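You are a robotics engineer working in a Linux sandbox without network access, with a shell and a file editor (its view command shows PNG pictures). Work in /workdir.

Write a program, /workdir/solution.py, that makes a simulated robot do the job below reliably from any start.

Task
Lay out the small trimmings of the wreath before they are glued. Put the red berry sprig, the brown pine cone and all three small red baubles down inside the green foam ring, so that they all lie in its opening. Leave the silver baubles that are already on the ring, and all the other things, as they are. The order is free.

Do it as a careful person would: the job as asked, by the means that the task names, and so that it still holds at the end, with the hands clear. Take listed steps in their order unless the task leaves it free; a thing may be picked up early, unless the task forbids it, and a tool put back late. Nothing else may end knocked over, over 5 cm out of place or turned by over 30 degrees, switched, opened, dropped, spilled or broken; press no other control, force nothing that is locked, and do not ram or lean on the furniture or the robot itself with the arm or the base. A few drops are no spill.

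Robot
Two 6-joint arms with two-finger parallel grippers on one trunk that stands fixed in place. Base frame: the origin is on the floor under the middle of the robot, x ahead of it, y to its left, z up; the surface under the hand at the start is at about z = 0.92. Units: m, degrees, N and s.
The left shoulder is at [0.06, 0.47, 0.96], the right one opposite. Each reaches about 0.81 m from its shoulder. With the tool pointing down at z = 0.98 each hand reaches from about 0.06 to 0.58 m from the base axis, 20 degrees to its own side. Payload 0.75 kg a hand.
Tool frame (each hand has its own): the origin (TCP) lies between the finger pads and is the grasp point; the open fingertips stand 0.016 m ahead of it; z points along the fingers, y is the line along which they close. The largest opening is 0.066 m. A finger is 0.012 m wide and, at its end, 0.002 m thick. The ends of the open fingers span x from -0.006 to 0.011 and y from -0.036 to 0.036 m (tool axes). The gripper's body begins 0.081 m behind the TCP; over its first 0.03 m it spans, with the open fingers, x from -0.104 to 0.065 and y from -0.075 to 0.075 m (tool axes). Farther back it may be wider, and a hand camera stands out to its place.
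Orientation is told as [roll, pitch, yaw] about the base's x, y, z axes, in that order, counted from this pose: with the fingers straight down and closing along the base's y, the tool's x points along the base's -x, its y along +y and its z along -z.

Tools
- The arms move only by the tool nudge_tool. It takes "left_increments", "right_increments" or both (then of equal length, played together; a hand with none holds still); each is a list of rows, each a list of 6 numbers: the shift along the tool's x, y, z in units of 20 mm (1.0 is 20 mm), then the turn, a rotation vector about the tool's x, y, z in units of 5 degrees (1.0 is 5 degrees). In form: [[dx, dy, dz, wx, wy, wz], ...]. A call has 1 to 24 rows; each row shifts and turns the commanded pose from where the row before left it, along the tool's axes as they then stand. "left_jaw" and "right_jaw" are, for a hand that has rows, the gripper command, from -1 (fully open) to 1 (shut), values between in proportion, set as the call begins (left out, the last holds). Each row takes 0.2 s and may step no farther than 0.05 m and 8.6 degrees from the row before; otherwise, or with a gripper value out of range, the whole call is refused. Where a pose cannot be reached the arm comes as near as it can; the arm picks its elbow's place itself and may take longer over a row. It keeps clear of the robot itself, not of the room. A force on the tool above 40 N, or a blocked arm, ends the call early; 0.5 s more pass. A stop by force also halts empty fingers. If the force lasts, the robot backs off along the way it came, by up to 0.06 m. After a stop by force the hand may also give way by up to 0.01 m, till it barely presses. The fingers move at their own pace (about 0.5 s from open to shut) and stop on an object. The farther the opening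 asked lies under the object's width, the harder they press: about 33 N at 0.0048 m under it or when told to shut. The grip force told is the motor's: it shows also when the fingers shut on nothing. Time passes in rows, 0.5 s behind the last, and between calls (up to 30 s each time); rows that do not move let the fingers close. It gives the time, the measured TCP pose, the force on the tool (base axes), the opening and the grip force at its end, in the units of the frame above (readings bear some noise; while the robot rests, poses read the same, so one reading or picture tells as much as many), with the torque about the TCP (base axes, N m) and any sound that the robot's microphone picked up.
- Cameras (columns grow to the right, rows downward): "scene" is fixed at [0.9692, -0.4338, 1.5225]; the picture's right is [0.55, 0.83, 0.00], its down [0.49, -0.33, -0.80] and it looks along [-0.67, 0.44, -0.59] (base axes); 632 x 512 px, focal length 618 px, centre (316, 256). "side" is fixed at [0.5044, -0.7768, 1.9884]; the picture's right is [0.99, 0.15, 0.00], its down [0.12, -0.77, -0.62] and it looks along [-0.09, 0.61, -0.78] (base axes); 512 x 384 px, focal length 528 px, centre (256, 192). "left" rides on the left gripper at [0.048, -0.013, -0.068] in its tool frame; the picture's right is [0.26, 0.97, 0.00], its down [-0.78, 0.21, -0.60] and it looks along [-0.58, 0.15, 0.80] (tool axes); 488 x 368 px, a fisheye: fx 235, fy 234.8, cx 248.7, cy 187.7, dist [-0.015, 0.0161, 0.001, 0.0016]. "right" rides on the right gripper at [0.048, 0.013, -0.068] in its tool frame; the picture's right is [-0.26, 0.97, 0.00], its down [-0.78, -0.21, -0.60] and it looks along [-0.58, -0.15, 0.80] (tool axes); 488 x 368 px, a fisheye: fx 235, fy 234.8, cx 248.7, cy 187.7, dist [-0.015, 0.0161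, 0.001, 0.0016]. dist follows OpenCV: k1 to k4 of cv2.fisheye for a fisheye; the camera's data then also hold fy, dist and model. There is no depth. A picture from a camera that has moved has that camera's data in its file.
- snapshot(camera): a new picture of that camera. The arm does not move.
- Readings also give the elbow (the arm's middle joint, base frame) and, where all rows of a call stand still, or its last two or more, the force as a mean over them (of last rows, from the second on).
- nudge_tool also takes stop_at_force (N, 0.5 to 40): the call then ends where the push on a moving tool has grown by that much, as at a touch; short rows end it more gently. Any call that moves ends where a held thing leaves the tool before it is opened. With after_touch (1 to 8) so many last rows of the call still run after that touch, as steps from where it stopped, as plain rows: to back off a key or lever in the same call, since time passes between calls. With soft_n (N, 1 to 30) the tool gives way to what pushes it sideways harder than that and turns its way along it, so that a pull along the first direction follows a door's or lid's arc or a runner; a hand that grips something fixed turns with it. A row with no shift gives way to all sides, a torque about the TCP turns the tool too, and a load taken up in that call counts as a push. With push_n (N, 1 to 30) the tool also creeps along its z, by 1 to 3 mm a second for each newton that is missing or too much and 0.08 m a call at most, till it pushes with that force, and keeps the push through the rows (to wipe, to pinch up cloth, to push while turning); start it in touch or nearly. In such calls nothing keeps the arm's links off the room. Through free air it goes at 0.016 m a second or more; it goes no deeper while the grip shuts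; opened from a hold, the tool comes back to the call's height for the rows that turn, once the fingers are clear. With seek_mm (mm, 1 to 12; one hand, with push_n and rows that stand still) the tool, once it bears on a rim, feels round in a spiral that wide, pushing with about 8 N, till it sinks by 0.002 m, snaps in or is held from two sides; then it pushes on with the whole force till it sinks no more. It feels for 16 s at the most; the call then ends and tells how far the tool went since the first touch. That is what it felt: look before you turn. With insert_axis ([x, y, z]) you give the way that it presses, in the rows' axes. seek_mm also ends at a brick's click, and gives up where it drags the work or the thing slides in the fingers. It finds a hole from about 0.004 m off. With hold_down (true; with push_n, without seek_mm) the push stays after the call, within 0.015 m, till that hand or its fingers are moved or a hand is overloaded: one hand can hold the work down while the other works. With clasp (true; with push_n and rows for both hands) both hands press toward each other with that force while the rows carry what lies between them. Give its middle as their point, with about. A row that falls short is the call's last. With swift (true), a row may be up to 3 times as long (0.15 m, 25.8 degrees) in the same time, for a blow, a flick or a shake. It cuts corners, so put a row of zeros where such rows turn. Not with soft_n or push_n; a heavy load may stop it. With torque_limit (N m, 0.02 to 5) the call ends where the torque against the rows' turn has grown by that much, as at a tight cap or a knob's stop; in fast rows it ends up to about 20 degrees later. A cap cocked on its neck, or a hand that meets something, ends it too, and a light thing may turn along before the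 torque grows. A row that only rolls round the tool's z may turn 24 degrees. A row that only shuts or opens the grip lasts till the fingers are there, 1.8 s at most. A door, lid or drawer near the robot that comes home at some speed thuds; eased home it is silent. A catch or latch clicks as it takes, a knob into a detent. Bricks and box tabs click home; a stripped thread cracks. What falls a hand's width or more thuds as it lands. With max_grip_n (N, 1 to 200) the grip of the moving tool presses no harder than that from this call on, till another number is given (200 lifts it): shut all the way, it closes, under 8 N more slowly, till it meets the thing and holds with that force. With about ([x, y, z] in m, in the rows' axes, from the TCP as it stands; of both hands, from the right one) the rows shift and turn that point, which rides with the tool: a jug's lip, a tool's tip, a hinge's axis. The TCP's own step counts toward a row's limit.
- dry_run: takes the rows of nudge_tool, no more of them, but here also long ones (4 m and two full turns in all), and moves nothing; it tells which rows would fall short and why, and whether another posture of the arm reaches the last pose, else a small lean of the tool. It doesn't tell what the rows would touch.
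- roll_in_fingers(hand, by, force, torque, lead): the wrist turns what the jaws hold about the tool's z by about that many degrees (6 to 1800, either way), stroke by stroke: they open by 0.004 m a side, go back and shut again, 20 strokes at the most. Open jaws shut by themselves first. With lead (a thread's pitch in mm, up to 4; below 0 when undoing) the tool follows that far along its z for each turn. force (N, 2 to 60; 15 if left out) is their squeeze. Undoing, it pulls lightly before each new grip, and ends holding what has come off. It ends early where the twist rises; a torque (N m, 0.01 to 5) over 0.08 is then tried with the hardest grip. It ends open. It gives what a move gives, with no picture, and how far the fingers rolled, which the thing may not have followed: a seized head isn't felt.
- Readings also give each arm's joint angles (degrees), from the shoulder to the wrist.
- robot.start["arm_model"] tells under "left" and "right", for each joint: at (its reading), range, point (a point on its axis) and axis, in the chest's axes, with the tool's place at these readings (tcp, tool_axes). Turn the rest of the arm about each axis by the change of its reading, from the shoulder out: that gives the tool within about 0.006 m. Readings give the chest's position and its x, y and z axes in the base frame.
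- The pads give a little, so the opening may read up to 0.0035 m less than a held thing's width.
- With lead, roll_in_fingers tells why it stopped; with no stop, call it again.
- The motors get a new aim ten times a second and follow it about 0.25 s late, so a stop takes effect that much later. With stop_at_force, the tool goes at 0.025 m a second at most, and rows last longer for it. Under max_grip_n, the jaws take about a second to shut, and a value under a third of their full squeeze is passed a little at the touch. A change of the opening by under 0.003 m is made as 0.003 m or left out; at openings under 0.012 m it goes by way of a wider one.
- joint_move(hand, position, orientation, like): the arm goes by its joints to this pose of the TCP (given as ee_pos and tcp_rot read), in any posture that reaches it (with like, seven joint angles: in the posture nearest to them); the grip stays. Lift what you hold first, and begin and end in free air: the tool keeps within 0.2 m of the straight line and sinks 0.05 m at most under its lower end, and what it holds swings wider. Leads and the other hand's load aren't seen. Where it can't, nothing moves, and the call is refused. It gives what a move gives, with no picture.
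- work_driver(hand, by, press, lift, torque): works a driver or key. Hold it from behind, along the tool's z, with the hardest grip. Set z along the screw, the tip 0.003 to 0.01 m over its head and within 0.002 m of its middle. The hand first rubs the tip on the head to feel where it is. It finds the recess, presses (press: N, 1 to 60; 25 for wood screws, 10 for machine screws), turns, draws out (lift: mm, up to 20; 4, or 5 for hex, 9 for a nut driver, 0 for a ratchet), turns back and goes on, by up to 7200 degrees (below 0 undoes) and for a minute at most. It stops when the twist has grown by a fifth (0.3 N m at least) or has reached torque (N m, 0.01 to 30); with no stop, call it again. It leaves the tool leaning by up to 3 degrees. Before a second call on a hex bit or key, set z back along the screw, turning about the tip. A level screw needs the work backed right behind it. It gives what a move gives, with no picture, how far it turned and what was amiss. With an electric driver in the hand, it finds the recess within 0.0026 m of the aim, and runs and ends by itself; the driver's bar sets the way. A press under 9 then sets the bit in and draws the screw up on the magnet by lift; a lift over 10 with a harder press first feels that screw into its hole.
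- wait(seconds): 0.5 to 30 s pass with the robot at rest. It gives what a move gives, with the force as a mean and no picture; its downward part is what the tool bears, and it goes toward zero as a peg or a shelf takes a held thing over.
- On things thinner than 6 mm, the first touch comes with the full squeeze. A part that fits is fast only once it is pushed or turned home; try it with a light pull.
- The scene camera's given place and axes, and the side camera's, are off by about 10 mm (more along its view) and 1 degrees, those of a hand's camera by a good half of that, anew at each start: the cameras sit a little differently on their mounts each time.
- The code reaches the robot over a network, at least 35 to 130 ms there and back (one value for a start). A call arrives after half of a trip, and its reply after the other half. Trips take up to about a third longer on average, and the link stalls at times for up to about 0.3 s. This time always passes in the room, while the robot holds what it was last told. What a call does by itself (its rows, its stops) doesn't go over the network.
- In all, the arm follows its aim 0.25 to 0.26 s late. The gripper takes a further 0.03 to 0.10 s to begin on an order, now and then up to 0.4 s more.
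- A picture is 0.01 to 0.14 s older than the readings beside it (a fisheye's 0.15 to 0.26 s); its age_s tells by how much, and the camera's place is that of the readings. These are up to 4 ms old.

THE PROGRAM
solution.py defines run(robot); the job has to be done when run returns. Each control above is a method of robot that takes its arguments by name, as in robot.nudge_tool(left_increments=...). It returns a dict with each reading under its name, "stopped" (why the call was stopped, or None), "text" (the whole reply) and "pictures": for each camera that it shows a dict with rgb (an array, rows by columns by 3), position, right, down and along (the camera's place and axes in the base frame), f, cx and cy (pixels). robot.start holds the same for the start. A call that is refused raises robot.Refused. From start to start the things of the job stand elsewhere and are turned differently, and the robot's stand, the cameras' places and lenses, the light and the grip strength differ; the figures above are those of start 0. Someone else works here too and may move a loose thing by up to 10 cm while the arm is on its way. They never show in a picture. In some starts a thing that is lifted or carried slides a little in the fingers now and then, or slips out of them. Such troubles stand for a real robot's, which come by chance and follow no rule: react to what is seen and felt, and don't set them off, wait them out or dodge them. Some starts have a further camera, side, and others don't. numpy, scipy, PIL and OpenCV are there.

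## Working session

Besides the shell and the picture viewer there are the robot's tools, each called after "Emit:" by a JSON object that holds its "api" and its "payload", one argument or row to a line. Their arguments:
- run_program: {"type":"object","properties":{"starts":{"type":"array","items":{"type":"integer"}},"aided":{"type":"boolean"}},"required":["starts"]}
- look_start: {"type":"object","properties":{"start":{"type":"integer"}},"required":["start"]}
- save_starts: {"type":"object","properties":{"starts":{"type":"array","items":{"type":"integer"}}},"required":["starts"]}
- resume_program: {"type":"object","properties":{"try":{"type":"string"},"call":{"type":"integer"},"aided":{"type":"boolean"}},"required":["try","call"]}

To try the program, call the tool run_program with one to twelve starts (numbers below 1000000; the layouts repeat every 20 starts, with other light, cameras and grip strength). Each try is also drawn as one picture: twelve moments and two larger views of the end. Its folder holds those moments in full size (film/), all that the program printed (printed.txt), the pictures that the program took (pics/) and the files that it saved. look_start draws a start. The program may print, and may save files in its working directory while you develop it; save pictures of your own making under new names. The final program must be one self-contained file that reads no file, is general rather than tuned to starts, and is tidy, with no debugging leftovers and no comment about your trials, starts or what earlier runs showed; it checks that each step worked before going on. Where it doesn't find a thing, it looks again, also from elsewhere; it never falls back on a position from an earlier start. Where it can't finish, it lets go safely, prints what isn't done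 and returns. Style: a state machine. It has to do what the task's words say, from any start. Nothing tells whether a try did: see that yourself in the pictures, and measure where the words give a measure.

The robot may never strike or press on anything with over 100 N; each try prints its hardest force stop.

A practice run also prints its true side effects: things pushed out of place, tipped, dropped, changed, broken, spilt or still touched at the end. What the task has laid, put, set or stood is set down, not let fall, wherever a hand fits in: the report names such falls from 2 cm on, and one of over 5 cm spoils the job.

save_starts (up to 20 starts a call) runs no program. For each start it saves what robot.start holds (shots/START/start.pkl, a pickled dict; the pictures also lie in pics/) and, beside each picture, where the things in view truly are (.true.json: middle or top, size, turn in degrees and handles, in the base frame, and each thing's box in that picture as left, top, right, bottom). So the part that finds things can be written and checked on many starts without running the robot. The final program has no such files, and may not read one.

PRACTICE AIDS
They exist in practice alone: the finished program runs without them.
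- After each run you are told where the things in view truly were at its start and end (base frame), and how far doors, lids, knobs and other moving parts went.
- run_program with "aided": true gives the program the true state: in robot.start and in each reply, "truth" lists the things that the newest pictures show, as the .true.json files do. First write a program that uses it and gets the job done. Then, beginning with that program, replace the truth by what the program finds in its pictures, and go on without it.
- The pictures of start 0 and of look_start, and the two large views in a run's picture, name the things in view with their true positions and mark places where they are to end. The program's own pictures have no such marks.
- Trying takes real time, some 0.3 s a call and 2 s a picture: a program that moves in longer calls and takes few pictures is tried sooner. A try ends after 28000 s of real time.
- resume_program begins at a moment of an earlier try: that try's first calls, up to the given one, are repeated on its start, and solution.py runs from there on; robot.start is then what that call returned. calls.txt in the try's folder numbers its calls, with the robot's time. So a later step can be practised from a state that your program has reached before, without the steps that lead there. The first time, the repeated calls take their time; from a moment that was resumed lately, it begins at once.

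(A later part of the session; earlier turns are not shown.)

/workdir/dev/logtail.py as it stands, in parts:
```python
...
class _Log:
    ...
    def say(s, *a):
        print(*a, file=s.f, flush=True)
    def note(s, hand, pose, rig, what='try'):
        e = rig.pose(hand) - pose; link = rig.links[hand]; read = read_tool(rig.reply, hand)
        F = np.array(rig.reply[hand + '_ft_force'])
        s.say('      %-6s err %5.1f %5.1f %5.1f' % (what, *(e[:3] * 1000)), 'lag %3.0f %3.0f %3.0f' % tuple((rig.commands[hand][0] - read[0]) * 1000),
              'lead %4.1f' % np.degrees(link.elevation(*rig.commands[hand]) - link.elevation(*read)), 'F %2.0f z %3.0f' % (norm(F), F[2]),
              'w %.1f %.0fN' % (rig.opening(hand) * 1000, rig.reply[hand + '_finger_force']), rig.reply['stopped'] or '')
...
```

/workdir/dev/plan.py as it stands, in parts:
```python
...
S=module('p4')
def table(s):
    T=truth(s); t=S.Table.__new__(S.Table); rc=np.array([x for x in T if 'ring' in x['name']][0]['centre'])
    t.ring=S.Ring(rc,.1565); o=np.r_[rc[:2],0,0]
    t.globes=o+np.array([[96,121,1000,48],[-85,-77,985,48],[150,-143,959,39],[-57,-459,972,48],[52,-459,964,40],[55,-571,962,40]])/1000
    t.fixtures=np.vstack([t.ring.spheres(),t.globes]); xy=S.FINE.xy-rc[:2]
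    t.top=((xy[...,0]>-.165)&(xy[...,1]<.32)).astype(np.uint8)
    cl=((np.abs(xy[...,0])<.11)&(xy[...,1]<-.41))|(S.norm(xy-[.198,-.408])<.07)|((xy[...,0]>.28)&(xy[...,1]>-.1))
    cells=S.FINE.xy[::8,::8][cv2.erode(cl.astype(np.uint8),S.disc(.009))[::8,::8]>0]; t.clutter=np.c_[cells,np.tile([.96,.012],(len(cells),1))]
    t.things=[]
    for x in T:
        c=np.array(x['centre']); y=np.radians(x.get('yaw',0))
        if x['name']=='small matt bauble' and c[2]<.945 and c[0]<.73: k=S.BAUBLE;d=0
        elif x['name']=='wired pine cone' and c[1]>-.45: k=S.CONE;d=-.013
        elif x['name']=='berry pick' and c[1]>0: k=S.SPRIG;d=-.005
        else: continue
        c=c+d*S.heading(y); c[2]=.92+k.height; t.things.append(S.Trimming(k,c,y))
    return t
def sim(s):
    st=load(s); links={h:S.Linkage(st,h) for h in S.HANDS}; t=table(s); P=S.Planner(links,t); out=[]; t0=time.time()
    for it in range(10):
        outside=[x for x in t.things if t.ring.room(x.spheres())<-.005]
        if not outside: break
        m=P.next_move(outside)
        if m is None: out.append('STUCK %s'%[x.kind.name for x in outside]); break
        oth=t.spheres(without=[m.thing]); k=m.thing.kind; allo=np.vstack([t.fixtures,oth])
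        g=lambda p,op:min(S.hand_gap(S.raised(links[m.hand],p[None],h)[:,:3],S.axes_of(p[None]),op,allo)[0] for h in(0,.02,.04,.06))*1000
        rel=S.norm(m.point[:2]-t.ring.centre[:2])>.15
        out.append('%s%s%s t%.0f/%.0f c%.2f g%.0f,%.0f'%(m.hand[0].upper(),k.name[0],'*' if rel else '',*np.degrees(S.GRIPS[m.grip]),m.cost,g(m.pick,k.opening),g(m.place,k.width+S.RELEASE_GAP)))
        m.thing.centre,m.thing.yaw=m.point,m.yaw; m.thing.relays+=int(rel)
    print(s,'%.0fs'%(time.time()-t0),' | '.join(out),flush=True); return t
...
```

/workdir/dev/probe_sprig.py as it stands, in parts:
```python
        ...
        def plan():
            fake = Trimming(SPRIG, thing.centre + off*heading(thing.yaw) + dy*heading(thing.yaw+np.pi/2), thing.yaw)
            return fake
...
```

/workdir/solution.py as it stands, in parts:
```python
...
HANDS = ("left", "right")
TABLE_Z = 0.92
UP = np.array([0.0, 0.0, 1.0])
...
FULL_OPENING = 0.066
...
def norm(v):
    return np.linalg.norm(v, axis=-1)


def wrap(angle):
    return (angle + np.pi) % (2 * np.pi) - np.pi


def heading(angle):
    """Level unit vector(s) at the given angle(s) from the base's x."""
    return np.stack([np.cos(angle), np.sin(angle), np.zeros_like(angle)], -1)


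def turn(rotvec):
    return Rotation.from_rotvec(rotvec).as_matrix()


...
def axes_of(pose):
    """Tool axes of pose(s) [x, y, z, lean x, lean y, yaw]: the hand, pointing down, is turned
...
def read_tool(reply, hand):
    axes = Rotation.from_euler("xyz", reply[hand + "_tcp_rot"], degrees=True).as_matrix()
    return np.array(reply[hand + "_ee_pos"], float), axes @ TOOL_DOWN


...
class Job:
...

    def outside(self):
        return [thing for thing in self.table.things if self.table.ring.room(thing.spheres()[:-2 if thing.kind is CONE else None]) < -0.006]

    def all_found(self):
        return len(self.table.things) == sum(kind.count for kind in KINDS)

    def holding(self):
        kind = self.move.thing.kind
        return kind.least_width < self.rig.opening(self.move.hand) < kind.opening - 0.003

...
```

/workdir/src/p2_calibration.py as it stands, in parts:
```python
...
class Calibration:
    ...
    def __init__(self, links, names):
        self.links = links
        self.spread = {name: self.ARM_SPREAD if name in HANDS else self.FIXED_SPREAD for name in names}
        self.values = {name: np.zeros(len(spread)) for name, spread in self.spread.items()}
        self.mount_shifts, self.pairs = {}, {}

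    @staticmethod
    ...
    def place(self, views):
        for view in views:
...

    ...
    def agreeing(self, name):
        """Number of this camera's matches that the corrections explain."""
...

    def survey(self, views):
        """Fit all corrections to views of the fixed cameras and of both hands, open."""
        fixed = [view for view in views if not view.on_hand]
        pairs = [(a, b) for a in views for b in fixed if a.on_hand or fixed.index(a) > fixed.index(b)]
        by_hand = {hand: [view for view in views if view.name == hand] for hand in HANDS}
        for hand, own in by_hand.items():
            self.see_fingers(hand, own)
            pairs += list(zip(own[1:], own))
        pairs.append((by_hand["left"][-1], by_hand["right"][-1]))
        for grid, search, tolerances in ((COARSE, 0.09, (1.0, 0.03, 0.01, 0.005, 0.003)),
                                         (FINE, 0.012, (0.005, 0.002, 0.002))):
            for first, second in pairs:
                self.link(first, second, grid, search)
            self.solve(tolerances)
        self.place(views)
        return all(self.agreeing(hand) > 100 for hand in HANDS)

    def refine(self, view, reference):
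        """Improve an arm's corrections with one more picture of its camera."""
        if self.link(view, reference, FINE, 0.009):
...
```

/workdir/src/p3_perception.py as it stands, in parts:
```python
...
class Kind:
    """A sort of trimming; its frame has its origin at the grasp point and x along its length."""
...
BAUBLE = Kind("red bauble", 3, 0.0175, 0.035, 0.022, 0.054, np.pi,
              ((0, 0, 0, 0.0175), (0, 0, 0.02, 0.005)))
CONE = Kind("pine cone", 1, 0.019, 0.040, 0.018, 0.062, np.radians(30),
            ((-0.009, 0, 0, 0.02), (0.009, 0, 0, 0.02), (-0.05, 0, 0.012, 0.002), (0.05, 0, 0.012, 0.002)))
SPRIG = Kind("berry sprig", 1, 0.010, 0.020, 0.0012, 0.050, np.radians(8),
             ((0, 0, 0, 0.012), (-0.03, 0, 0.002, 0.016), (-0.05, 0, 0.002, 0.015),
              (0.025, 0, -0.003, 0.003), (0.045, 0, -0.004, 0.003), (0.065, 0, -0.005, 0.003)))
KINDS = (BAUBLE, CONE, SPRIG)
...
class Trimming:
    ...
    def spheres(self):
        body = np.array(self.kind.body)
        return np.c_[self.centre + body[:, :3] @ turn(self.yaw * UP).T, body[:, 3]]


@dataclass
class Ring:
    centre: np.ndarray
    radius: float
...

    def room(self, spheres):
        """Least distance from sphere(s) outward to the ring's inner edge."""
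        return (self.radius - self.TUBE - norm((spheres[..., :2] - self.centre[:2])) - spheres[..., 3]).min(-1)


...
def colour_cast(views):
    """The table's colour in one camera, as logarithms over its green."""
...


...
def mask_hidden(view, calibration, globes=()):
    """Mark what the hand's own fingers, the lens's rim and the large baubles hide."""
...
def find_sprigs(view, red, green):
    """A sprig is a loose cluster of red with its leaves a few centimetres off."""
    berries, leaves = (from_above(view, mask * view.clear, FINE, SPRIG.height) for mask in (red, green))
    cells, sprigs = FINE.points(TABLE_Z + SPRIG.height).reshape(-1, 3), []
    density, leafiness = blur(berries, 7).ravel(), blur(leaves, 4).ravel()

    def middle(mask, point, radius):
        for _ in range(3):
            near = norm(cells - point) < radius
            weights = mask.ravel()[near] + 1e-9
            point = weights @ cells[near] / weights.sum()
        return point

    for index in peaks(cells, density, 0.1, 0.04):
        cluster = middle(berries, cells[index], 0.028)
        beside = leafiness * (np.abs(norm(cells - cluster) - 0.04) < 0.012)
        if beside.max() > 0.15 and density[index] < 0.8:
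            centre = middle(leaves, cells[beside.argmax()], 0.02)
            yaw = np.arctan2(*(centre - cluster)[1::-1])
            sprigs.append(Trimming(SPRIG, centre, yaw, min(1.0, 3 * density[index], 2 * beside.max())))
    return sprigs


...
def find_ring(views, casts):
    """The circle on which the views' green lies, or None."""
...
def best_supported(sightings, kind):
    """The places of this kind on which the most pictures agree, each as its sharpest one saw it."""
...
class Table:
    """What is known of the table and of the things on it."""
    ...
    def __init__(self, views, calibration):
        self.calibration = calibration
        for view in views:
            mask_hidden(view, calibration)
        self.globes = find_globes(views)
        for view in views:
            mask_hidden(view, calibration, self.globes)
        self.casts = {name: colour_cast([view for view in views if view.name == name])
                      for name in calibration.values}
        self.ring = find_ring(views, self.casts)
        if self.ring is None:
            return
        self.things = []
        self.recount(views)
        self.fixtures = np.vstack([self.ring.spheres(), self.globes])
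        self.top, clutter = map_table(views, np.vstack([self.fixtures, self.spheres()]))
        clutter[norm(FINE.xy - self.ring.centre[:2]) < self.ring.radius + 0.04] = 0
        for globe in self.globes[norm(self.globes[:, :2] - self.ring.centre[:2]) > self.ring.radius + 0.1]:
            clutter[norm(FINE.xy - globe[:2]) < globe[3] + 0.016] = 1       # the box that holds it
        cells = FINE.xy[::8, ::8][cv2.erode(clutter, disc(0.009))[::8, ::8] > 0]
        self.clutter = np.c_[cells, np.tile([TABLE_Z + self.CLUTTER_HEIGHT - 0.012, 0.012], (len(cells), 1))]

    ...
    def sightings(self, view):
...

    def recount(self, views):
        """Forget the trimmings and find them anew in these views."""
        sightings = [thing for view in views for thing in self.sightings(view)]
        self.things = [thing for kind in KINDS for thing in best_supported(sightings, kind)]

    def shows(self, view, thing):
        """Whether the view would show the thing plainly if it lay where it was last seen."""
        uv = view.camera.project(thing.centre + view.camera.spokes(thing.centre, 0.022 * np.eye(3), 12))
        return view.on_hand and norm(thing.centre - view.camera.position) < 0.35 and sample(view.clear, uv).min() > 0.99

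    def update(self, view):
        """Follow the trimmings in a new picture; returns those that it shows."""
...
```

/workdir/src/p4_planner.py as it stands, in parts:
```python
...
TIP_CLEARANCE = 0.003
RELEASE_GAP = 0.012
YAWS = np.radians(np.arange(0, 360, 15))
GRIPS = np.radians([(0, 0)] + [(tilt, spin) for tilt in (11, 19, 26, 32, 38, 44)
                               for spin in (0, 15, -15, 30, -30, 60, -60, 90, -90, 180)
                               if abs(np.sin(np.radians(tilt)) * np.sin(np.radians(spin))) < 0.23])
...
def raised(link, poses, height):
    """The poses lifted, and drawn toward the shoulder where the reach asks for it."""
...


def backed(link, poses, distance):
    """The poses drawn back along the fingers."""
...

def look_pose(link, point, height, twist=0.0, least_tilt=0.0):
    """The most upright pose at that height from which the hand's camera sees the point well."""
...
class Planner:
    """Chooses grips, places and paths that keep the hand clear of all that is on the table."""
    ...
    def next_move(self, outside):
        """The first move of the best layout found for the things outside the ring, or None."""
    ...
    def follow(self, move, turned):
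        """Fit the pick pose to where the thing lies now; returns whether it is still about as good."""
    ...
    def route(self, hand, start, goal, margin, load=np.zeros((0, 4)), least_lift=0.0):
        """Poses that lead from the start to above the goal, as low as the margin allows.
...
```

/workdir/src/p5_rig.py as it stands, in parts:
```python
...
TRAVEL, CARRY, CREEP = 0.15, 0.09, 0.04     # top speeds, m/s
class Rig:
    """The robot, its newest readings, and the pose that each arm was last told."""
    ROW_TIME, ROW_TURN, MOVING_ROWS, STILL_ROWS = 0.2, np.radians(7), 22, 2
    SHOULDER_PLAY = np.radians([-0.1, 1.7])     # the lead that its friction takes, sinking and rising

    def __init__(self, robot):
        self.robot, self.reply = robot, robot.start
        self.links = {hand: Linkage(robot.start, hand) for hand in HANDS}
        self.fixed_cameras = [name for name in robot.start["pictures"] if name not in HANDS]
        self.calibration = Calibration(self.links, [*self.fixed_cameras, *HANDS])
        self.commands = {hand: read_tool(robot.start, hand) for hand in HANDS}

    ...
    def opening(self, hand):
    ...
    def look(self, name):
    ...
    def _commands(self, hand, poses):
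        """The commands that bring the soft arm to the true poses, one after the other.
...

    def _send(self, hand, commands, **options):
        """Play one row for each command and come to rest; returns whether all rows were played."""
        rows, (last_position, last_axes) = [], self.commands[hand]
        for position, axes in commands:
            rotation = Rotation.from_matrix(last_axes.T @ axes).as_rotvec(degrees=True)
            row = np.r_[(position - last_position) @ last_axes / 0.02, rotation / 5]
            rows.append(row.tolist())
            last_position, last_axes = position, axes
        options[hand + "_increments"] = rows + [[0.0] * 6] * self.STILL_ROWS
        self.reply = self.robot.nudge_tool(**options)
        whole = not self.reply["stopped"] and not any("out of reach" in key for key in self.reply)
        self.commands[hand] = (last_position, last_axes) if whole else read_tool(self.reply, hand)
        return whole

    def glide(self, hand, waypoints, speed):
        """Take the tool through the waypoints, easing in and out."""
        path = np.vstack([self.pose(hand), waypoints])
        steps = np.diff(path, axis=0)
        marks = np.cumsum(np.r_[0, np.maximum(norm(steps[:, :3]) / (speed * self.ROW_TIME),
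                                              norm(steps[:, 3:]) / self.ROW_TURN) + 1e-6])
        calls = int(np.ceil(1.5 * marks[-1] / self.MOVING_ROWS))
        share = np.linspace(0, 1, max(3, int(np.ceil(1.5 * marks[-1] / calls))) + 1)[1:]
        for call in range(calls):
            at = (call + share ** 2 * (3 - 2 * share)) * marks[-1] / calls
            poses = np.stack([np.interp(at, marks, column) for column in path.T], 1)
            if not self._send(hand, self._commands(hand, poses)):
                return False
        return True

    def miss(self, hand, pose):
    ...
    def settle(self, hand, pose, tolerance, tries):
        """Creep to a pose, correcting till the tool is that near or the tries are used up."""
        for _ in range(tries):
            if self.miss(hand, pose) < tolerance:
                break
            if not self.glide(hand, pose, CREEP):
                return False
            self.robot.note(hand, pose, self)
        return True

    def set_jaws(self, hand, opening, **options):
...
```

```bash
cd /workdir
python3 - <<'E'
p=open('src/p3_perception.py').read()
p=p.replace('''SPRIG = Kind("berry sprig", 1, 0.010, 0.020, 0.0012, 0.050, np.radians(8),
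             ((0, 0, 0, 0.012), (-0.03, 0, 0.002, 0.016), (-0.05, 0, 0.002, 0.015),
              (0.025, 0, -0.003, 0.003), (0.045, 0, -0.004, 0.003), (0.065, 0, -0.005, 0.003)))''',
'''SPRIG = Kind("berry sprig", 1, 0.010, 0.025, 0.002, 0.050, np.radians(8),
             ((0, 0, 0, 0.013), (-0.022, 0, 0.002, 0.019), (-0.042, 0, 0.002, 0.015),
              (0.03, 0, -0.003, 0.003), (0.05, 0, -0.004, 0.003), (0.072, 0, -0.005, 0.003)))''')
p=p.replace('''            centre = middle(leaves, cells[beside.argmax()], 0.02)
            yaw = np.arctan2(*(centre - cluster)[1::-1])
            sprigs.append(Trimming(SPRIG, centre, yaw, min(1.0, 3 * density[index], 2 * beside.max())))''',
'''            foliage = middle(leaves, cells[beside.argmax()], 0.02)
            yaw = np.arctan2(*(foliage - cluster)[1::-1])
            score = min(1.0, 3 * density[index], 2 * beside.max())
            sprigs.append(Trimming(SPRIG, foliage - 0.005 * heading(yaw), yaw, score))''')
p=p.replace('''"""A sprig is a loose cluster of red with its leaves a few centimetres off."""''','''"""A sprig is a loose cluster of red with leaves beside it; it is taken where they are widest."""''')
p=p.replace('''    def room(self, spheres):
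        """Least distance from sphere(s) outward to the ring's inner edge."""
        return (self.radius - self.TUBE - norm((spheres[..., :2] - self.centre[:2])) - spheres[..., 3]).min(-1)
''','''    def encloses(self, thing):
        """Whether the thing lies in the ring's opening; a thin wire may reach over the foam."""
        spheres = thing.spheres()
        spheres = spheres[spheres[:, 3] > 0.0025]
        return (norm(spheres[:, :2] - self.centre[:2]) + spheres[:, 3]).max() < self.radius - self.TUBE + 0.004
''')
p=p.replace('''        self.things = []
        self.recount(views)
''','''        sightings = [thing for view in views for thing in self.sightings(view)]
        self.things = [thing for kind in KINDS for thing in best_supported(sightings, kind)]
''')
a=p.index("    def recount("); b=p.index("    def shows(")
p=p[:a]+'''    def outside(self):
        return [thing for thing in self.things if not self.ring.encloses(thing)]

    def ring_moved(self, view):
        mask_hidden(view, self.calibration, self.globes)
        ring = find_ring([view], self.casts)
        return ring is not None and norm(ring.centre - self.ring.centre) > 0.015

'''+p[b:]
open('src/p3_perception.py','w').write(p)

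p=open('src/p2_calibration.py').read()
p=p.replace('''        self.values = {name: np.zeros(len(spread)) for name, spread in self.spread.items()}
        self.mount_shifts, self.pairs = {}, {}
''','''        self.forget()

    def forget(self):
        self.values = {name: np.zeros(len(spread)) for name, spread in self.spread.items()}
        self.mount_shifts, self.pairs, self.fitted = {}, {}, False
''')
p=p.replace('''        self.place(views)
        return all(self.agreeing(hand) > 100 for hand in HANDS)
''','''        self.fitted = all(self.agreeing(hand) > 100 for hand in HANDS)
        if not self.fitted:
            self.forget()
        self.place(views)
''')
open('src/p2_calibration.py','w').write(p)

p=open('src/p5_rig.py').read()
p=p.replace("np.radians([-0.1, 1.7])","np.radians([-0.1, 2.0])").replace("np.radians(7), 22, 2","np.radians(6.5), 22, 2")
a=p.index("    def _send("); b=p.index("    def glide(")
p=p[:a]+'''    def _send(self, hand, commands, **options):
        """Play one row for each command and come to rest; returns whether all rows were played."""
        rows, (position, axes) = [], self.commands[hand]
        for next_position, next_axes in commands + commands[-1:] * self.STILL_ROWS:
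            rotation = Rotation.from_matrix(axes.T @ next_axes).as_rotvec()
            row = np.r_[(next_position - position) @ axes, rotation]
            row /= max(1, norm(row[:3]) / 0.049, norm(row[3:]) / np.radians(8.5))
            position, axes = position + axes @ row[:3], axes @ turn(row[3:])
            rows.append(np.round(row / self.ROW_UNITS, 6).tolist())
        self.reply = self.robot.nudge_tool(**{hand + "_increments": rows}, **options)
        whole = not self.reply["stopped"] and not any("out of reach" in key for key in self.reply)
        self.commands[hand] = (position, axes) if whole else read_tool(self.reply, hand)
        return whole

'''+p[b:]
p=p.replace("self._send(hand, self._commands(hand, poses))","self._send(hand, list(self._commands(hand, poses)))")
p=p.replace("    SHOULDER_PLAY =","    ROW_UNITS = np.repeat([0.02, np.radians(5)], 3)\n    SHOULDER_PLAY =")
p=p.replace("            self.robot.note(hand, pose, self)\n","            self.robot.note(hand, pose, self)  #DEV\n")
open('src/p5_rig.py','w').write(p)
E
cat > src/p6_job.py <<'E'


# ---------------------------------------------------------------------------- the job

class State(Enum):
    SURVEY = auto()
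    CHOOSE = auto()
    APPROACH = auto()
    GRASP = auto()
    CARRY = auto()
    SET_DOWN = auto()
    RELEASE = auto()
    TAKE_BACK = auto()
    RECOVER = auto()
    FINISH = auto()


class Job:
    """The state machine: each state is a method that returns the next state."""
    MOST_SURVEYS, MOST_IDLE_SURVEYS, MOST_MOVES = 20, 6, 40
    GRIP_FORCE = 12
    # Where each hand looks: offset from the ring (y to its own side), height, twist, least tilt.
    LOOKS = (((-0.06, 0.28), 1.14, 0.0, 0), ((0.0, 0.25), 1.13, -1.1, 0),
             ((0.12, 0.26), 1.13, 0.6, 24), ((0.0, 0.04), 1.17, 0.0, 0))

    def __init__(self, robot):
        self.rig = Rig(robot)
        self.table = self.planner = self.reference = None
        self.move = self.load = None
        self.surveys = self.idle_surveys = self.moves = 0
        self.fresh = False          # whether nothing has been done since the last survey
        self.taking_back = False
        self.random = np.random.default_rng(0)

    def run(self):
        state = State.SURVEY
        while state is not State.FINISH:
            self.rig.robot.tag = state.name  #DEV
            self.rig.robot.say('%.0f' % self.rig.reply['time_s'], state.name)  #DEV
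            state = getattr(self, state.name.lower())()
        self.finish()

    # ---- helpers

    def travel(self, hand, goal):
        """Take the empty hand to a pose, over all that is known to be in the way."""
        path = [] if self.planner is None else self.planner.route(hand, self.rig.pose(hand), goal, 0.045)
        return self.rig.glide(hand, [*path, goal], TRAVEL)

    def park(self, but=None):
        for hand, link in self.rig.links.items():
            pose = np.array([0.22, 0.40 * link.side, 1.17, 0, 0, 0])
            if hand != but and self.rig.miss(hand, pose) > 0.05:
                self.travel(hand, pose)

    def withdraw(self, hand):
        """Raise the hand from what is between its fingers, then open them fully."""
        link = self.rig.links[hand]
        self.rig.glide(hand, raised(link, self.rig.pose(hand), np.linspace(0.02, 0.08, 4)), CARRY)
        self.rig.set_jaws(hand, FULL_OPENING)

    def look_closely(self, hand):
        """Take a picture with the hand's camera; returns the trimmings that it shows."""
        view = self.rig.look(hand)
        mask_hidden(view, self.rig.calibration, self.table.globes)
        self.rig.calibration.refine(view, self.reference)
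        return self.table.update(view)

    def ring_moved(self):
        return self.table.ring_moved(self.rig.look(self.reference.name))

    def holding(self):
        kind = self.move.thing.kind
        return kind.least_width < self.rig.opening(self.move.hand) < kind.opening - 0.003

    # ---- states

    def survey(self):
        """Look at the table from all sides, calibrate once, and map what is on it."""
        if self.surveys == self.MOST_SURVEYS or self.idle_surveys == self.MOST_IDLE_SURVEYS:
            return State.FINISH
        rig, spread = self.rig, 0.04 * bool(self.idle_surveys)
        self.surveys += 1
        self.idle_surveys += 1
        self.park()
        views = [rig.look(name) for name in rig.fixed_cameras]
        ring = find_ring(views, {view.name: colour_cast([view]) for view in views})
        middle = np.r_[(0.5, 0.0) if ring is None else ring.centre[:2], TABLE_Z]
        for hand, link in rig.links.items():
            self.park(but=hand)
            for (x, y), height, twist, tilt in self.LOOKS:
                point = middle + np.r_[[x, y * link.side] + self.random.uniform(-spread, spread, 2), 0]
                self.travel(hand, look_pose(link, point, height, twist * link.side, tilt))
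                views.append(rig.look(hand))
        if not rig.calibration.fitted:
            rig.calibration.survey(views)
        table = Table(views, rig.calibration) if rig.calibration.fitted else None
        if table is None or table.ring is None:
            return State.SURVEY
        self.table, self.planner, self.reference, self.fresh = table, Planner(rig.links, table), views[0], True
        rig.robot.say('   ', [(t.kind.name[0], *t.centre[:2].round(3).tolist(), round(np.degrees(t.yaw))) for t in table.things], table.ring.centre[:2].round(3), len(table.globes))  #DEV
        return State.CHOOSE

    def choose(self):
        """Pick the next move; only a new survey may say that none is left."""
        outside = self.table.outside()
        all_found = len(self.table.things) == sum(kind.count for kind in KINDS)
        if all_found and self.fresh and not outside or self.moves == self.MOST_MOVES:
            return State.FINISH
        if not outside or not (all_found or self.fresh):
            return State.SURVEY
        self.moves += 1
        self.move, self.taking_back = self.planner.next_move(outside), False
        m = self.move; m and self.rig.robot.say('   ', m.hand, m.thing.kind.name, m.thing.centre[:2].round(3), '->', m.point[:2].round(3), 'grip', np.degrees(GRIPS[m.grip]), 'cost %.2f' % m.cost)  #DEV
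        return State.SURVEY if self.move is None else State.APPROACH

    def approach(self):
        """Come near the thing in two steps, and find it again at each."""
        rig, move, thing = self.rig, self.move, self.move.thing
        hand, link = move.hand, self.rig.links[move.hand]
        self.park(but=hand)
        self.fresh = False
        if not self.travel(hand, backed(link, move.pick, 0.11)) or self.ring_moved():
            return State.RECOVER
        for distance in (0.11, 0.05):
            centre, yaw = thing.centre, thing.yaw
            if not rig.settle(hand, backed(link, move.pick, distance), 0.03, 1):
                return State.RECOVER
            if thing not in self.look_closely(hand):
                rig.robot.say('    not seen')  #DEV
                return State.RECOVER
            turned = thing.turn_from(yaw)
            rig.robot.say('      seen', np.round((thing.centre - centre)[:2] * 1000, 1), round(np.degrees(turned)))  #DEV
            if norm(thing.centre - centre) > 0.02 or abs(turned) > 0.4 or not self.planner.follow(move, turned):
                rig.glide(hand, backed(link, rig.pose(hand), 0.11 - distance), CARRY)
                return State.CHOOSE
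        return State.GRASP

    def grasp(self):
        """Lower the open fingers round the thing and shut them."""
        rig, move = self.rig, self.move
        hand, link = move.hand, self.rig.links[move.hand]
        rig.set_jaws(hand, move.thing.kind.opening)
        for distance, tolerance, tries in ((0.035, 0.003, 2), (0.012, 0.002, 1), (0.0, 0.002, 3)):
            pose = backed(link, move.pick, distance)
            if not rig.settle(hand, pose, tolerance, tries) or rig.miss(hand, pose) > 0.008:
                return State.RECOVER
        rig.set_jaws(hand, 0.0, max_grip_n=self.GRIP_FORCE)
        rig.robot.note(hand, move.pick, rig, 'shut')  #DEV
        if not self.holding():
            return State.RECOVER
        move.pick, spheres = rig.pose(hand), move.thing.spheres()
        move.place[2] = move.pick[2] + 0.001
        self.load = np.c_[(spheres[:, :3] - move.pick[:3]) @ axes_of(move.pick), spheres[:, 3]]
        self.table.things.remove(move.thing)
        return State.CARRY

    def carry(self):
        """Lift the thing and take it to above its place."""
        rig, move = self.rig, self.move
        hand, link = move.hand, self.rig.links[move.hand]
        start = rig.pose(hand)
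        path = self.planner.route(hand, start, move.place, 0.025, self.load, 0.04)
        rig.robot.say('      path z', np.round((path[::2, 2] - start[2]) * 1000))  #DEV
        lift = raised(link, start, np.linspace(0.2, 1, 5) * (path[0, 2] - start[2]))
        if not rig.glide(hand, lift, CARRY) or not self.holding() or not self.taking_back and self.ring_moved():
            return State.TAKE_BACK
        rig.robot.note(hand, lift[-1], rig, 'lift')  #DEV
        if not rig.glide(hand, path[1:], CARRY) or not self.holding():
            return State.TAKE_BACK
        rig.robot.note(hand, path[-1], rig, 'carry')  #DEV
        return State.SET_DOWN

    def set_down(self):
        """Lower the thing to the height at which it was taken."""
        rig, move = self.rig, self.move
        hand, link = move.hand, self.rig.links[move.hand]
        heights = np.linspace(rig.pose(hand)[2] - move.place[2], 0.035, 5)[1:]
        if not rig.glide(hand, raised(link, move.place, heights), CARRY):
            return State.TAKE_BACK
        rig.robot.note(hand, raised(link, move.place, 0.035), rig, 'above')  #DEV
        for height, tolerance, tries in ((0.035, 0.006, 1), (0.012, 0.003, 2), (0.0, 0.002, 3)):
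            pose = raised(link, move.place, height)
            if not rig.settle(hand, pose, tolerance, tries) or not self.holding() or rig.miss(hand, pose) > 0.012:
                return State.TAKE_BACK
        return State.RELEASE

    def release(self):
        """Let go, rise, and see where the thing lies."""
        rig, move, thing = self.rig, self.move, self.move.thing
        hand, link = move.hand, self.rig.links[move.hand]
        rig.set_jaws(hand, rig.opening(hand) + RELEASE_GAP)
        rig.robot.note(hand, move.place, rig, 'open')  #DEV
        self.withdraw(hand)
        if self.taking_back:
            return State.SURVEY
        thing.centre, thing.yaw, thing.blur = move.point, move.yaw, 1.0
        thing.relays += not self.table.ring.encloses(thing)
        self.table.things.append(thing)
        self.idle_surveys = 0
        self.travel(hand, look_pose(link, move.point, 1.13))
        seen = self.look_closely(hand)
        rig.robot.say('      placed', thing in seen, np.round((thing.centre - move.point)[:2] * 1000), round(np.degrees(thing.turn_from(move.yaw))), len(self.table.things))  #DEV
        return State.CHOOSE if thing in seen else State.SURVEY

    def take_back(self):
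        """After a hitch on the way, return the thing, if it is still held, to where it lay."""
        self.rig.robot.note(self.move.hand, self.move.place, self.rig, 'hitch')  #DEV
        if self.taking_back or not self.holding():
            return State.RECOVER
        self.move.place, self.taking_back = self.move.pick, True
        return State.CARRY

    def recover(self):
        """Open the hand, draw it up and look again."""
        rig, hand, kind = self.rig, self.move.hand, self.move.thing.kind
        rig.set_jaws(hand, max(rig.opening(hand), kind.width + RELEASE_GAP))
        self.withdraw(hand)
        return State.SURVEY

    def finish(self):
        self.park()
        things = [] if self.table is None else self.table.things
        inside = [thing.kind for thing in things if self.table.ring.encloses(thing)]
        missing = [f"{kind.count - inside.count(kind)} x {kind.name}" for kind in KINDS if inside.count(kind) < kind.count]
        if missing:
            print("Not done; not seen inside the ring:", ", ".join(missing))
        else:
            print("Done: all five trimmings lie inside the ring.")


def run(robot):
    Job(robot).run()
E
python3 - <<'E'
p=open('/workdir/src/p3_perception.py').read()
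p=p.replace('''        return np.c_[self.centre + body[:, :3] @ turn(self.yaw * UP).T, body[:, 3]]
''','''        return np.c_[self.centre + body[:, :3] @ turn(self.yaw * UP).T, body[:, 3]]

    def turn_from(self, yaw):
        """How far it is turned from that yaw, as far as its shape tells."""
        return {BAUBLE: 0.0, CONE: wrap(2 * (self.yaw - yaw)) / 2, SPRIG: wrap(self.yaw - yaw)}[self.kind]
''')
open('/workdir/src/p3_perception.py','w').write(p)
p=open('/workdir/src/p4_planner.py').read()
p=p.replace("RELEASE_GAP = 0.012","RELEASE_GAP = 0.014")
open('/workdir/src/p4_planner.py','w').write(p)
p=open('/workdir/dev/plan.py').read()
p=p.replace("outside=[x for x in t.things if t.ring.room(x.spheres())<-.005]","outside=t.outside()").replace("k=S.SPRIG;d=-.005","k=S.SPRIG;d=-.010")
open('/workdir/dev/plan.py','w').write(p)
E
cat > build.sh <<'E'
#!/bin/bash
# usage: build.sh [dev]   (lines ending in #DEV are dropped from the clean build)
cd /workdir
if [ "$1" = dev ]; then cat src/p[1-6]_*.py dev/logtail.py > solution.py; else cat src/p[1-6]_*.py | grep -v '#DEV$' > solution.py; fi
python3 -c "import solution" && wc -l solution.py
E
./build.sh dev
```

```text
1517 solution.py
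```

Emit:
{"api": "run_program", "payload": {
  "starts": [0,5,7,8,12,13],
  "aided": true
}}

```text
start 0: the program ran to its end; ended at 485 s after 200 calls; force stops 0; side effects: none; picture: runs/009_start0/film.png
truly, at the start (base frame, m): berry pick middle [0.444, 0.296, 0.932], turned 141.0 degrees; foam wreath ring middle [0.497, 0.008, 0.936], turned 90.0 degrees; wired pine cone middle [0.46, -0.301, 0.942], turned 130.0 degrees; small matt bauble middle [0.37, -0.21, 0.941], turned 90.0 degrees; small matt bauble middle [0.4, 0.21, 0.941], turned 90.0 degrees; small matt bauble middle [0.535, -0.285, 0.941], turned 8.0 degrees; large matt bauble middle [0.408, -0.071, 0.982], turned -6.0 degrees; bauble hook middle [0.453, -0.451, 1.025], turned to 118.0 degrees (shut -118.0, open 118.0); large matt bauble middle [0.596, 0.127, 0.995], turned 51.0 degrees; large matt bauble middle [0.441, -0.451, 0.978], turned 90.0 degrees; hooked medium shiny bauble middle [0.644, -0.116, 0.958], turned -168.0 degrees; bauble hook middle [0.562, -0.455, 1.009], turned to 118.0 degrees (shut -118.0, open 118.0); medium matt bauble middle [0.55, -0.452, 0.97], turned 74.0 degrees; hot glue stick middle [0.592, 0.232, 0.923], turned -85.0 degrees; hot glue stick middle [0.579, 0.274, 0.923], turned -92.0 degrees; hot glue stick middle [0.616, 0.218, 0.923], turned -84.0 degrees
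truly, at the end (base frame, m): berry pick middle [0.458, 0.031, 0.932], turned 106.0 degrees; foam wreath ring middle [0.497, 0.008, 0.936], turned 90.0 degrees; wired pine cone middle [0.569, -0.077, 0.94], turned -128.0 degrees; small matt bauble middle [0.577, 0.011, 0.941], turned 105.0 degrees; small matt bauble middle [0.491, 0.089, 0.941], turned -165.0 degrees; small matt bauble middle [0.396, 0.038, 0.941], turned -37.0 degrees; bauble hook middle [0.453, -0.451, 1.025], turned to 118.0 degrees (shut -118.0, open 118.0); large matt bauble middle [0.441, -0.451, 0.978], turned 90.0 degrees; large shiny bauble middle [0.441, -0.56, 0.978], turned -155.0 degrees; bauble hook middle [0.562, -0.455, 1.009], turned to 118.0 degrees (shut -118.0, open 118.0); medium matt bauble middle [0.55, -0.452, 0.97], turned 74.0 degrees; divided bauble box middle [0.495, -0.56, 0.945], turned 90.0 degrees; large glitter bauble middle [0.441, -0.668, 0.978], turned -41.0 degrees; medium shiny gold bauble middle [0.55, -0.56, 0.97], turned -172.0 degrees; large matt bauble middle [0.408, -0.071, 0.982], turned -6.0 degrees
truly, parts that move: bauble hook turns from -118 (shut) to 118 (open) degrees: 118 at the start, 118 to 118 on the way, 118 at the end; bauble hook turns from -118 (shut) to 118 (open) degrees: 118 at the start, 118 to 118 on the way, 118 at the end; bauble hook turns from -118 (shut) to 118 (open) degrees: 118 at the start, 118 to 118 on the way, 118 at the end; bauble hook turns from -118 (shut) to 118 (open) degrees: 118 at the start, 118 to 118 on the way, 118 at the end
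Done: all five trimmings lie inside the ring.

start 5: the program ran to its end; ended at 567 s after 227 calls; force stops 0; side effects: tube red ball was dropped, not set down; small matt bauble was let fall 12 cm into its place; picture: runs/009_start5/film.png
truly, at the start (base frame, m): berry pick middle [0.387, 0.441, 0.932], turned -179.0 degrees; foam wreath ring middle [0.447, 0.158, 0.936], turned 90.0 degrees; wired pine cone middle [0.342, -0.182, 0.942], turned 134.0 degrees; small matt bauble middle [0.32, -0.06, 0.941], turned 90.0 degrees; small matt bauble middle [0.377, 0.376, 0.941], turned -125.0 degrees; small matt bauble middle [0.471, -0.198, 0.941], turned -171.0 degrees; large glitter bauble middle [0.391, -0.518, 0.978], turned -41.0 degrees; large shiny bauble middle [0.391, -0.41, 0.978], turned -155.0 degrees; large matt bauble middle [0.358, 0.079, 0.982], turned -6.0 degrees; large matt bauble middle [0.391, -0.301, 0.978], turned 90.0 degrees; divided bauble box middle [0.445, -0.41, 0.945], turned 90.0 degrees; medium glitter bauble middle [0.5, -0.519, 0.97], turned -57.0 degrees; medium shiny gold bauble middle [0.5, -0.41, 0.97], turned -172.0 degrees; large matt bauble middle [0.546, 0.277, 0.995], turned 51.0 degrees; medium matt bauble middle [0.5, -0.302, 0.97], turned 74.0 degrees; hot glue stick middle [0.598, -0.478, 0.923], turned 4.0 degrees
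truly, at the end (base frame, m): berry pick middle [0.432, 0.173, 0.932], turned 180.0 degrees; foam wreath ring middle [0.447, 0.158, 0.936], turned 90.0 degrees; wired pine cone middle [0.541, 0.129, 0.941], turned 77.0 degrees; small matt bauble middle [0.449, 0.242, 0.941], turned 135.0 degrees; small matt bauble middle [0.375, 0.221, 0.941], turned -95.0 degrees; small matt bauble middle [0.425, 0.072, 0.938], turned -176.0 degrees; large shiny bauble middle [0.391, -0.41, 0.978], turned -155.0 degrees; large matt bauble middle [0.391, -0.301, 0.978], turned 90.0 degrees; large glitter bauble middle [0.391, -0.518, 0.978], turned -41.0 degrees; divided bauble box middle [0.445, -0.41, 0.945], turned 90.0 degrees; medium shiny gold bauble middle [0.5, -0.41, 0.97], turned -172.0 degrees; medium matt bauble middle [0.5, -0.302, 0.97], turned 74.0 degrees; medium glitter bauble middle [0.5, -0.519, 0.97], turned -57.0 degrees; large matt bauble middle [0.546, 0.277, 0.995], turned 51.0 degrees; hot glue stick middle [0.529, 0.424, 0.923], turned -92.0 degrees; large matt bauble middle [0.358, 0.079, 0.982], turned -6.0 degrees
truly, parts that move: bauble hook turns from -118 (shut) to 118 (open) degrees: 65.2 at the start, 65.2 to 118 on the way, 118 at the end; bauble hook turns from -118 (shut) to 118 (open) degrees: 118 at the start, 118 to 118 on the way, 118 at the end; bauble hook turns from -118 (shut) to 118 (open) degrees: 118 at the start, 118 to 118 on the way, 118 at the end; bauble hook turns from -118 (shut) to 118 (open) degrees: 82.1 at the start, 82.1 to 82.1 on the way, 82.1 at the end; bauble hook turns from -118 (shut) to 118 (open) degrees: 118 at the start, 118 to 118 on the way, 118 at the end; bauble hook turns from -118 (shut) to 118 (open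) degrees: 65.2 at the start, 65.2 to 65.2 on the way, 65.2 at the end
Done: all five trimmings lie inside the ring.

start 7: the program ran to its end; ended at 1147 s after 427 calls; force stops 2, the hardest at 40 N; side effects: tube red ball on the floor; picture: runs/009_start7/film.png
truly, at the start (base frame, m): berry pick middle [0.441, 0.326, 0.932], turned 90.0 degrees; foam wreath ring middle [0.497, 0.058, 0.936], turned 90.0 degrees; wired pine cone middle [0.476, -0.18, 0.942], turned -37.0 degrees; small matt bauble middle [0.37, -0.16, 0.941], turned 90.0 degrees; small matt bauble middle [0.4, 0.26, 0.941], turned 90.0 degrees; small matt bauble middle [0.643, -0.222, 0.941], turned -40.0 degrees; large matt bauble middle [0.408, -0.021, 0.982], turned -6.0 degrees; large matt bauble middle [0.596, 0.177, 0.995], turned 51.0 degrees; large matt bauble middle [0.441, -0.401, 0.978], turned 90.0 degrees; hot glue stick middle [0.592, 0.282, 0.923], turned -85.0 degrees; hot glue stick middle [0.579, 0.324, 0.923], turned -92.0 degrees; hot glue stick middle [0.616, 0.268, 0.923], turned -84.0 degrees; hooked medium shiny bauble middle [0.644, -0.066, 0.958], turned -168.0 degrees; medium matt bauble middle [0.55, -0.402, 0.97], turned 74.0 degrees
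truly, at the end (base frame, m): berry pick middle [0.43, 0.104, 0.932], turned 62.0 degrees; foam wreath ring middle [0.497, 0.058, 0.936], turned 90.0 degrees; wired pine cone middle [0.588, 0.024, 0.942], turned -111.0 degrees; small matt bauble middle [0.495, 0.123, 0.941], turned 151.0 degrees; small matt bauble middle [0.499, 0.05, 0.941], turned 150.0 degrees; small matt bauble middle [0.372, 0.427, 0.015], turned -74.0 degrees; large matt bauble middle [0.441, -0.401, 0.978], turned 90.0 degrees; large shiny bauble middle [0.441, -0.51, 0.978], turned -155.0 degrees; large glitter bauble middle [0.441, -0.618, 0.978], turned -41.0 degrees; divided bauble box middle [0.495, -0.51, 0.945], turned 90.0 degrees; medium matt bauble middle [0.55, -0.402, 0.97], turned 74.0 degrees; medium shiny gold bauble middle [0.55, -0.51, 0.97], turned -172.0 degrees
truly, parts that move: bauble hook turns from -118 (shut) to 118 (open) degrees: 118 at the start, 118 to 118 on the way, 118 at the end; bauble hook turns from -118 (shut) to 118 (open) degrees: 118 at the start, 118 to 118 on the way, 118 at the end; bauble hook turns from -118 (shut) to 118 (open) degrees: 118 at the start, 65.2 to 118 on the way, 118 at the end; bauble hook turns from -118 (shut) to 118 (open) degrees: 118 at the start, 118 to 118 on the way, 118 at the end; bauble hook turns from -118 (shut) to 118 (open) degrees: 42.5 at the start, 42.5 to 42.5 on the way, 42.5 at the end
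Not done; not seen inside the ring: 1 x red bauble

start 8: the program ran to its end; ended at 390 s after 165 calls; force stops 0; side effects: none; picture: runs/009_start8/film.png
truly, at the start (base frame, m): berry pick middle [0.391, 0.226, 0.932], turned 90.0 degrees; foam wreath ring middle [0.447, -0.042, 0.936], turned 90.0 degrees; wired pine cone middle [0.454, -0.294, 0.942], turned -161.0 degrees; small matt bauble middle [0.32, -0.26, 0.941], turned 90.0 degrees; small matt bauble middle [0.35, 0.16, 0.941], turned 90.0 degrees; small matt bauble middle [0.552, -0.272, 0.941], turned -88.0 degrees; large matt bauble middle [0.358, -0.121, 0.982], turned -6.0 degrees; hooked medium shiny bauble middle [0.594, -0.166, 0.958], turned -168.0 degrees; large matt bauble middle [0.391, -0.501, 0.978], turned 90.0 degrees; large matt bauble middle [0.546, 0.077, 0.995], turned 51.0 degrees; hot glue stick middle [0.529, 0.224, 0.923], turned -92.0 degrees; medium matt bauble middle [0.5, -0.502, 0.97], turned 74.0 degrees; hot glue stick middle [0.542, 0.182, 0.923], turned -85.0 degrees
truly, at the end (base frame, m): berry pick middle [0.41, -0.019, 0.932], turned 109.0 degrees; foam wreath ring middle [0.447, -0.042, 0.936], turned 90.0 degrees; wired pine cone middle [0.501, -0.036, 0.942], turned -118.0 degrees; small matt bauble middle [0.434, 0.035, 0.941], turned 75.0 degrees; small matt bauble middle [0.352, -0.014, 0.941], turned 90.0 degrees; small matt bauble middle [0.496, -0.122, 0.941], turned 2.0 degrees; large matt bauble middle [0.391, -0.501, 0.978], turned 90.0 degrees; large shiny bauble middle [0.391, -0.61, 0.978], turned -155.0 degrees; medium matt bauble middle [0.5, -0.502, 0.97], turned 74.0 degrees; large matt bauble middle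 [0.358, -0.121, 0.982], turned -6.0 degrees; divided bauble box middle [0.445, -0.61, 0.945], turned 90.0 degrees; medium shiny gold bauble middle [0.5, -0.61, 0.97], turned -172.0 degrees; large glitter bauble middle [0.391, -0.718, 0.978], turned -41.0 degrees; hot glue stick middle [0.529, 0.224, 0.923], turned -92.0 degrees
truly, parts that move: bauble hook turns from -118 (shut) to 118 (open) degrees: 118 at the start, 118 to 118 on the way, 118 at the end; bauble hook turns from -118 (shut) to 118 (open) degrees: 118 at the start, 118 to 118 on the way, 118 at the end; bauble hook turns from -118 (shut) to 118 (open) degrees: 118 at the start, 118 to 118 on the way, 118 at the end
Done: all five trimmings lie inside the ring.

start 12: the program ran to its end; ended at 494 s after 191 calls; force stops 0; side effects: none; picture: runs/009_start12/film.png
truly, at the start (base frame, m): berry pick middle [0.447, 0.299, 0.932], turned -150.0 degrees; foam wreath ring middle [0.497, 0.008, 0.936], turned 90.0 degrees; wired pine cone middle [0.531, -0.248, 0.942], turned -134.0 degrees; small matt bauble middle [0.37, -0.21, 0.941], turned 90.0 degrees; small matt bauble middle [0.4, 0.21, 0.941], turned 90.0 degrees; small matt bauble middle [0.507, -0.346, 0.941], turned -153.0 degrees; large matt bauble middle [0.408, -0.071, 0.982], turned -6.0 degrees; large matt bauble middle [0.596, 0.127, 0.995], turned 51.0 degrees; large matt bauble middle [0.441, -0.451, 0.978], turned 90.0 degrees; hot glue stick middle [0.592, 0.232, 0.923], turned -85.0 degrees; hot glue stick middle [0.579, 0.274, 0.923], turned -92.0 degrees; hooked medium shiny bauble middle [0.644, -0.116, 0.958], turned -168.0 degrees; hot glue stick middle [0.616, 0.218, 0.923], turned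 -84.0 degrees
truly, at the end (base frame, m): berry pick middle [0.484, 0.001, 0.932], turned -88.0 degrees; foam wreath ring middle [0.497, 0.008, 0.936], turned 90.0 degrees; wired pine cone middle [0.568, -0.007, 0.942], turned -96.0 degrees; small matt bauble middle [0.45, 0.086, 0.941], turned 90.0 degrees; small matt bauble middle [0.412, 0.029, 0.941], turned 30.0 degrees; small matt bauble middle [0.533, -0.082, 0.941], turned -19.0 degrees; large matt bauble middle [0.441, -0.451, 0.978], turned 90.0 degrees; large shiny bauble middle [0.441, -0.56, 0.978], turned -155.0 degrees; medium matt bauble middle [0.55, -0.452, 0.97], turned 74.0 degrees; divided bauble box middle [0.495, -0.56, 0.945], turned 90.0 degrees; large glitter bauble middle [0.441, -0.668, 0.978], turned -41.0 degrees; medium shiny gold bauble middle [0.55, -0.56, 0.97], turned -172.0 degrees; large matt bauble middle [0.408, -0.071, 0.982], turned -6.0 degrees
truly, parts that move: bauble hook turns from -118 (shut) to 118 (open) degrees: 118 at the start, 118 to 118 on the way, 118 at the end; bauble hook turns from -118 (shut) to 118 (open) degrees: 118 at the start, 118 to 118 on the way, 118 at the end; bauble hook turns from -118 (shut) to 118 (open) degrees: 118 at the start, 118 to 118 on the way, 118 at the end
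Done: all five trimmings lie inside the ring.

start 13: the program ran to its end; ended at 572 s after 235 calls; force stops 0; side effects: none; picture: runs/009_start13/film.png
truly, at the start (base frame, m): berry pick middle [0.391, 0.376, 0.932], turned 90.0 degrees; foam wreath ring middle [0.447, 0.108, 0.936], turned 90.0 degrees; wired pine cone middle [0.416, -0.144, 0.942], turned 41.0 degrees; small matt bauble middle [0.32, -0.11, 0.941], turned 90.0 degrees; small matt bauble middle [0.444, 0.381, 0.941], turned 174.0 degrees; small matt bauble middle [0.56, -0.185, 0.941], turned 3.0 degrees; large matt bauble middle [0.358, 0.029, 0.982], turned -6.0 degrees; large matt bauble middle [0.546, 0.227, 0.995], turned 51.0 degrees; large matt bauble middle [0.391, -0.351, 0.978], turned 90.0 degrees; hooked medium shiny bauble middle [0.594, -0.016, 0.958], turned -168.0 degrees; hot glue stick middle [0.542, 0.332, 0.923], turned -85.0 degrees; hot glue stick middle [0.566, 0.318, 0.923], turned -84.0 degrees; hot glue stick middle [0.529, 0.374, 0.923], turned -92.0 degrees; medium matt bauble middle [0.5, -0.352, 0.97], turned 74.0 degrees; large shiny bauble middle [0.391, -0.46, 0.978], turned -155.0 degrees
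truly, at the end (base frame, m): berry pick middle [0.43, 0.179, 0.932], turned -2.0 degrees; foam wreath ring middle [0.447, 0.108, 0.936], turned 90.0 degrees; wired pine cone middle [0.473, 0.031, 0.945], turned 76.0 degrees; small matt bauble middle [0.528, 0.062, 0.941], turned 90.0 degrees; small matt bauble middle [0.459, 0.111, 0.941], turned 69.0 degrees; small matt bauble middle [0.376, 0.121, 0.941], turned 4.0 degrees; large shiny bauble middle [0.391, -0.46, 0.978], turned -155.0 degrees; large matt bauble middle [0.391, -0.351, 0.978], turned 90.0 degrees; large glitter bauble middle [0.391, -0.568, 0.978], turned -41.0 degrees; divided bauble box middle [0.445, -0.46, 0.945], turned 90.0 degrees; medium shiny gold bauble middle [0.5, -0.46, 0.97], turned -172.0 degrees; medium matt bauble middle [0.5, -0.352, 0.97], turned 74.0 degrees; medium glitter bauble middle [0.5, -0.569, 0.97], turned -57.0 degrees; hot glue stick middle [0.529, 0.374, 0.923], turned -92.0 degrees; large matt bauble middle [0.546, 0.227, 0.995], turned 51.0 degrees; hot glue stick middle [0.542, 0.332, 0.923], turned -85.0 degrees
truly, parts that move: bauble hook turns from -118 (shut) to 118 (open) degrees: 65.2 at the start, 65.2 to 118 on the way, 118 at the end; bauble hook turns from -118 (shut) to 118 (open) degrees: 118 at the start, 118 to 118 on the way, 118 at the end; bauble hook turns from -118 (shut) to 118 (open) degrees: 118 at the start, 118 to 118 on the way, 118 at the end; bauble hook turns from -118 (shut) to 118 (open) degrees: 82.1 at the start, 82.1 to 82.1 on the way, 82.1 at the end; bauble hook turns from -118 (shut) to 118 (open) degrees: 65.2 at the start, 65.2 to 65.2 on the way, 65.2 at the end
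Done: all five trimmings lie inside the ring.
```

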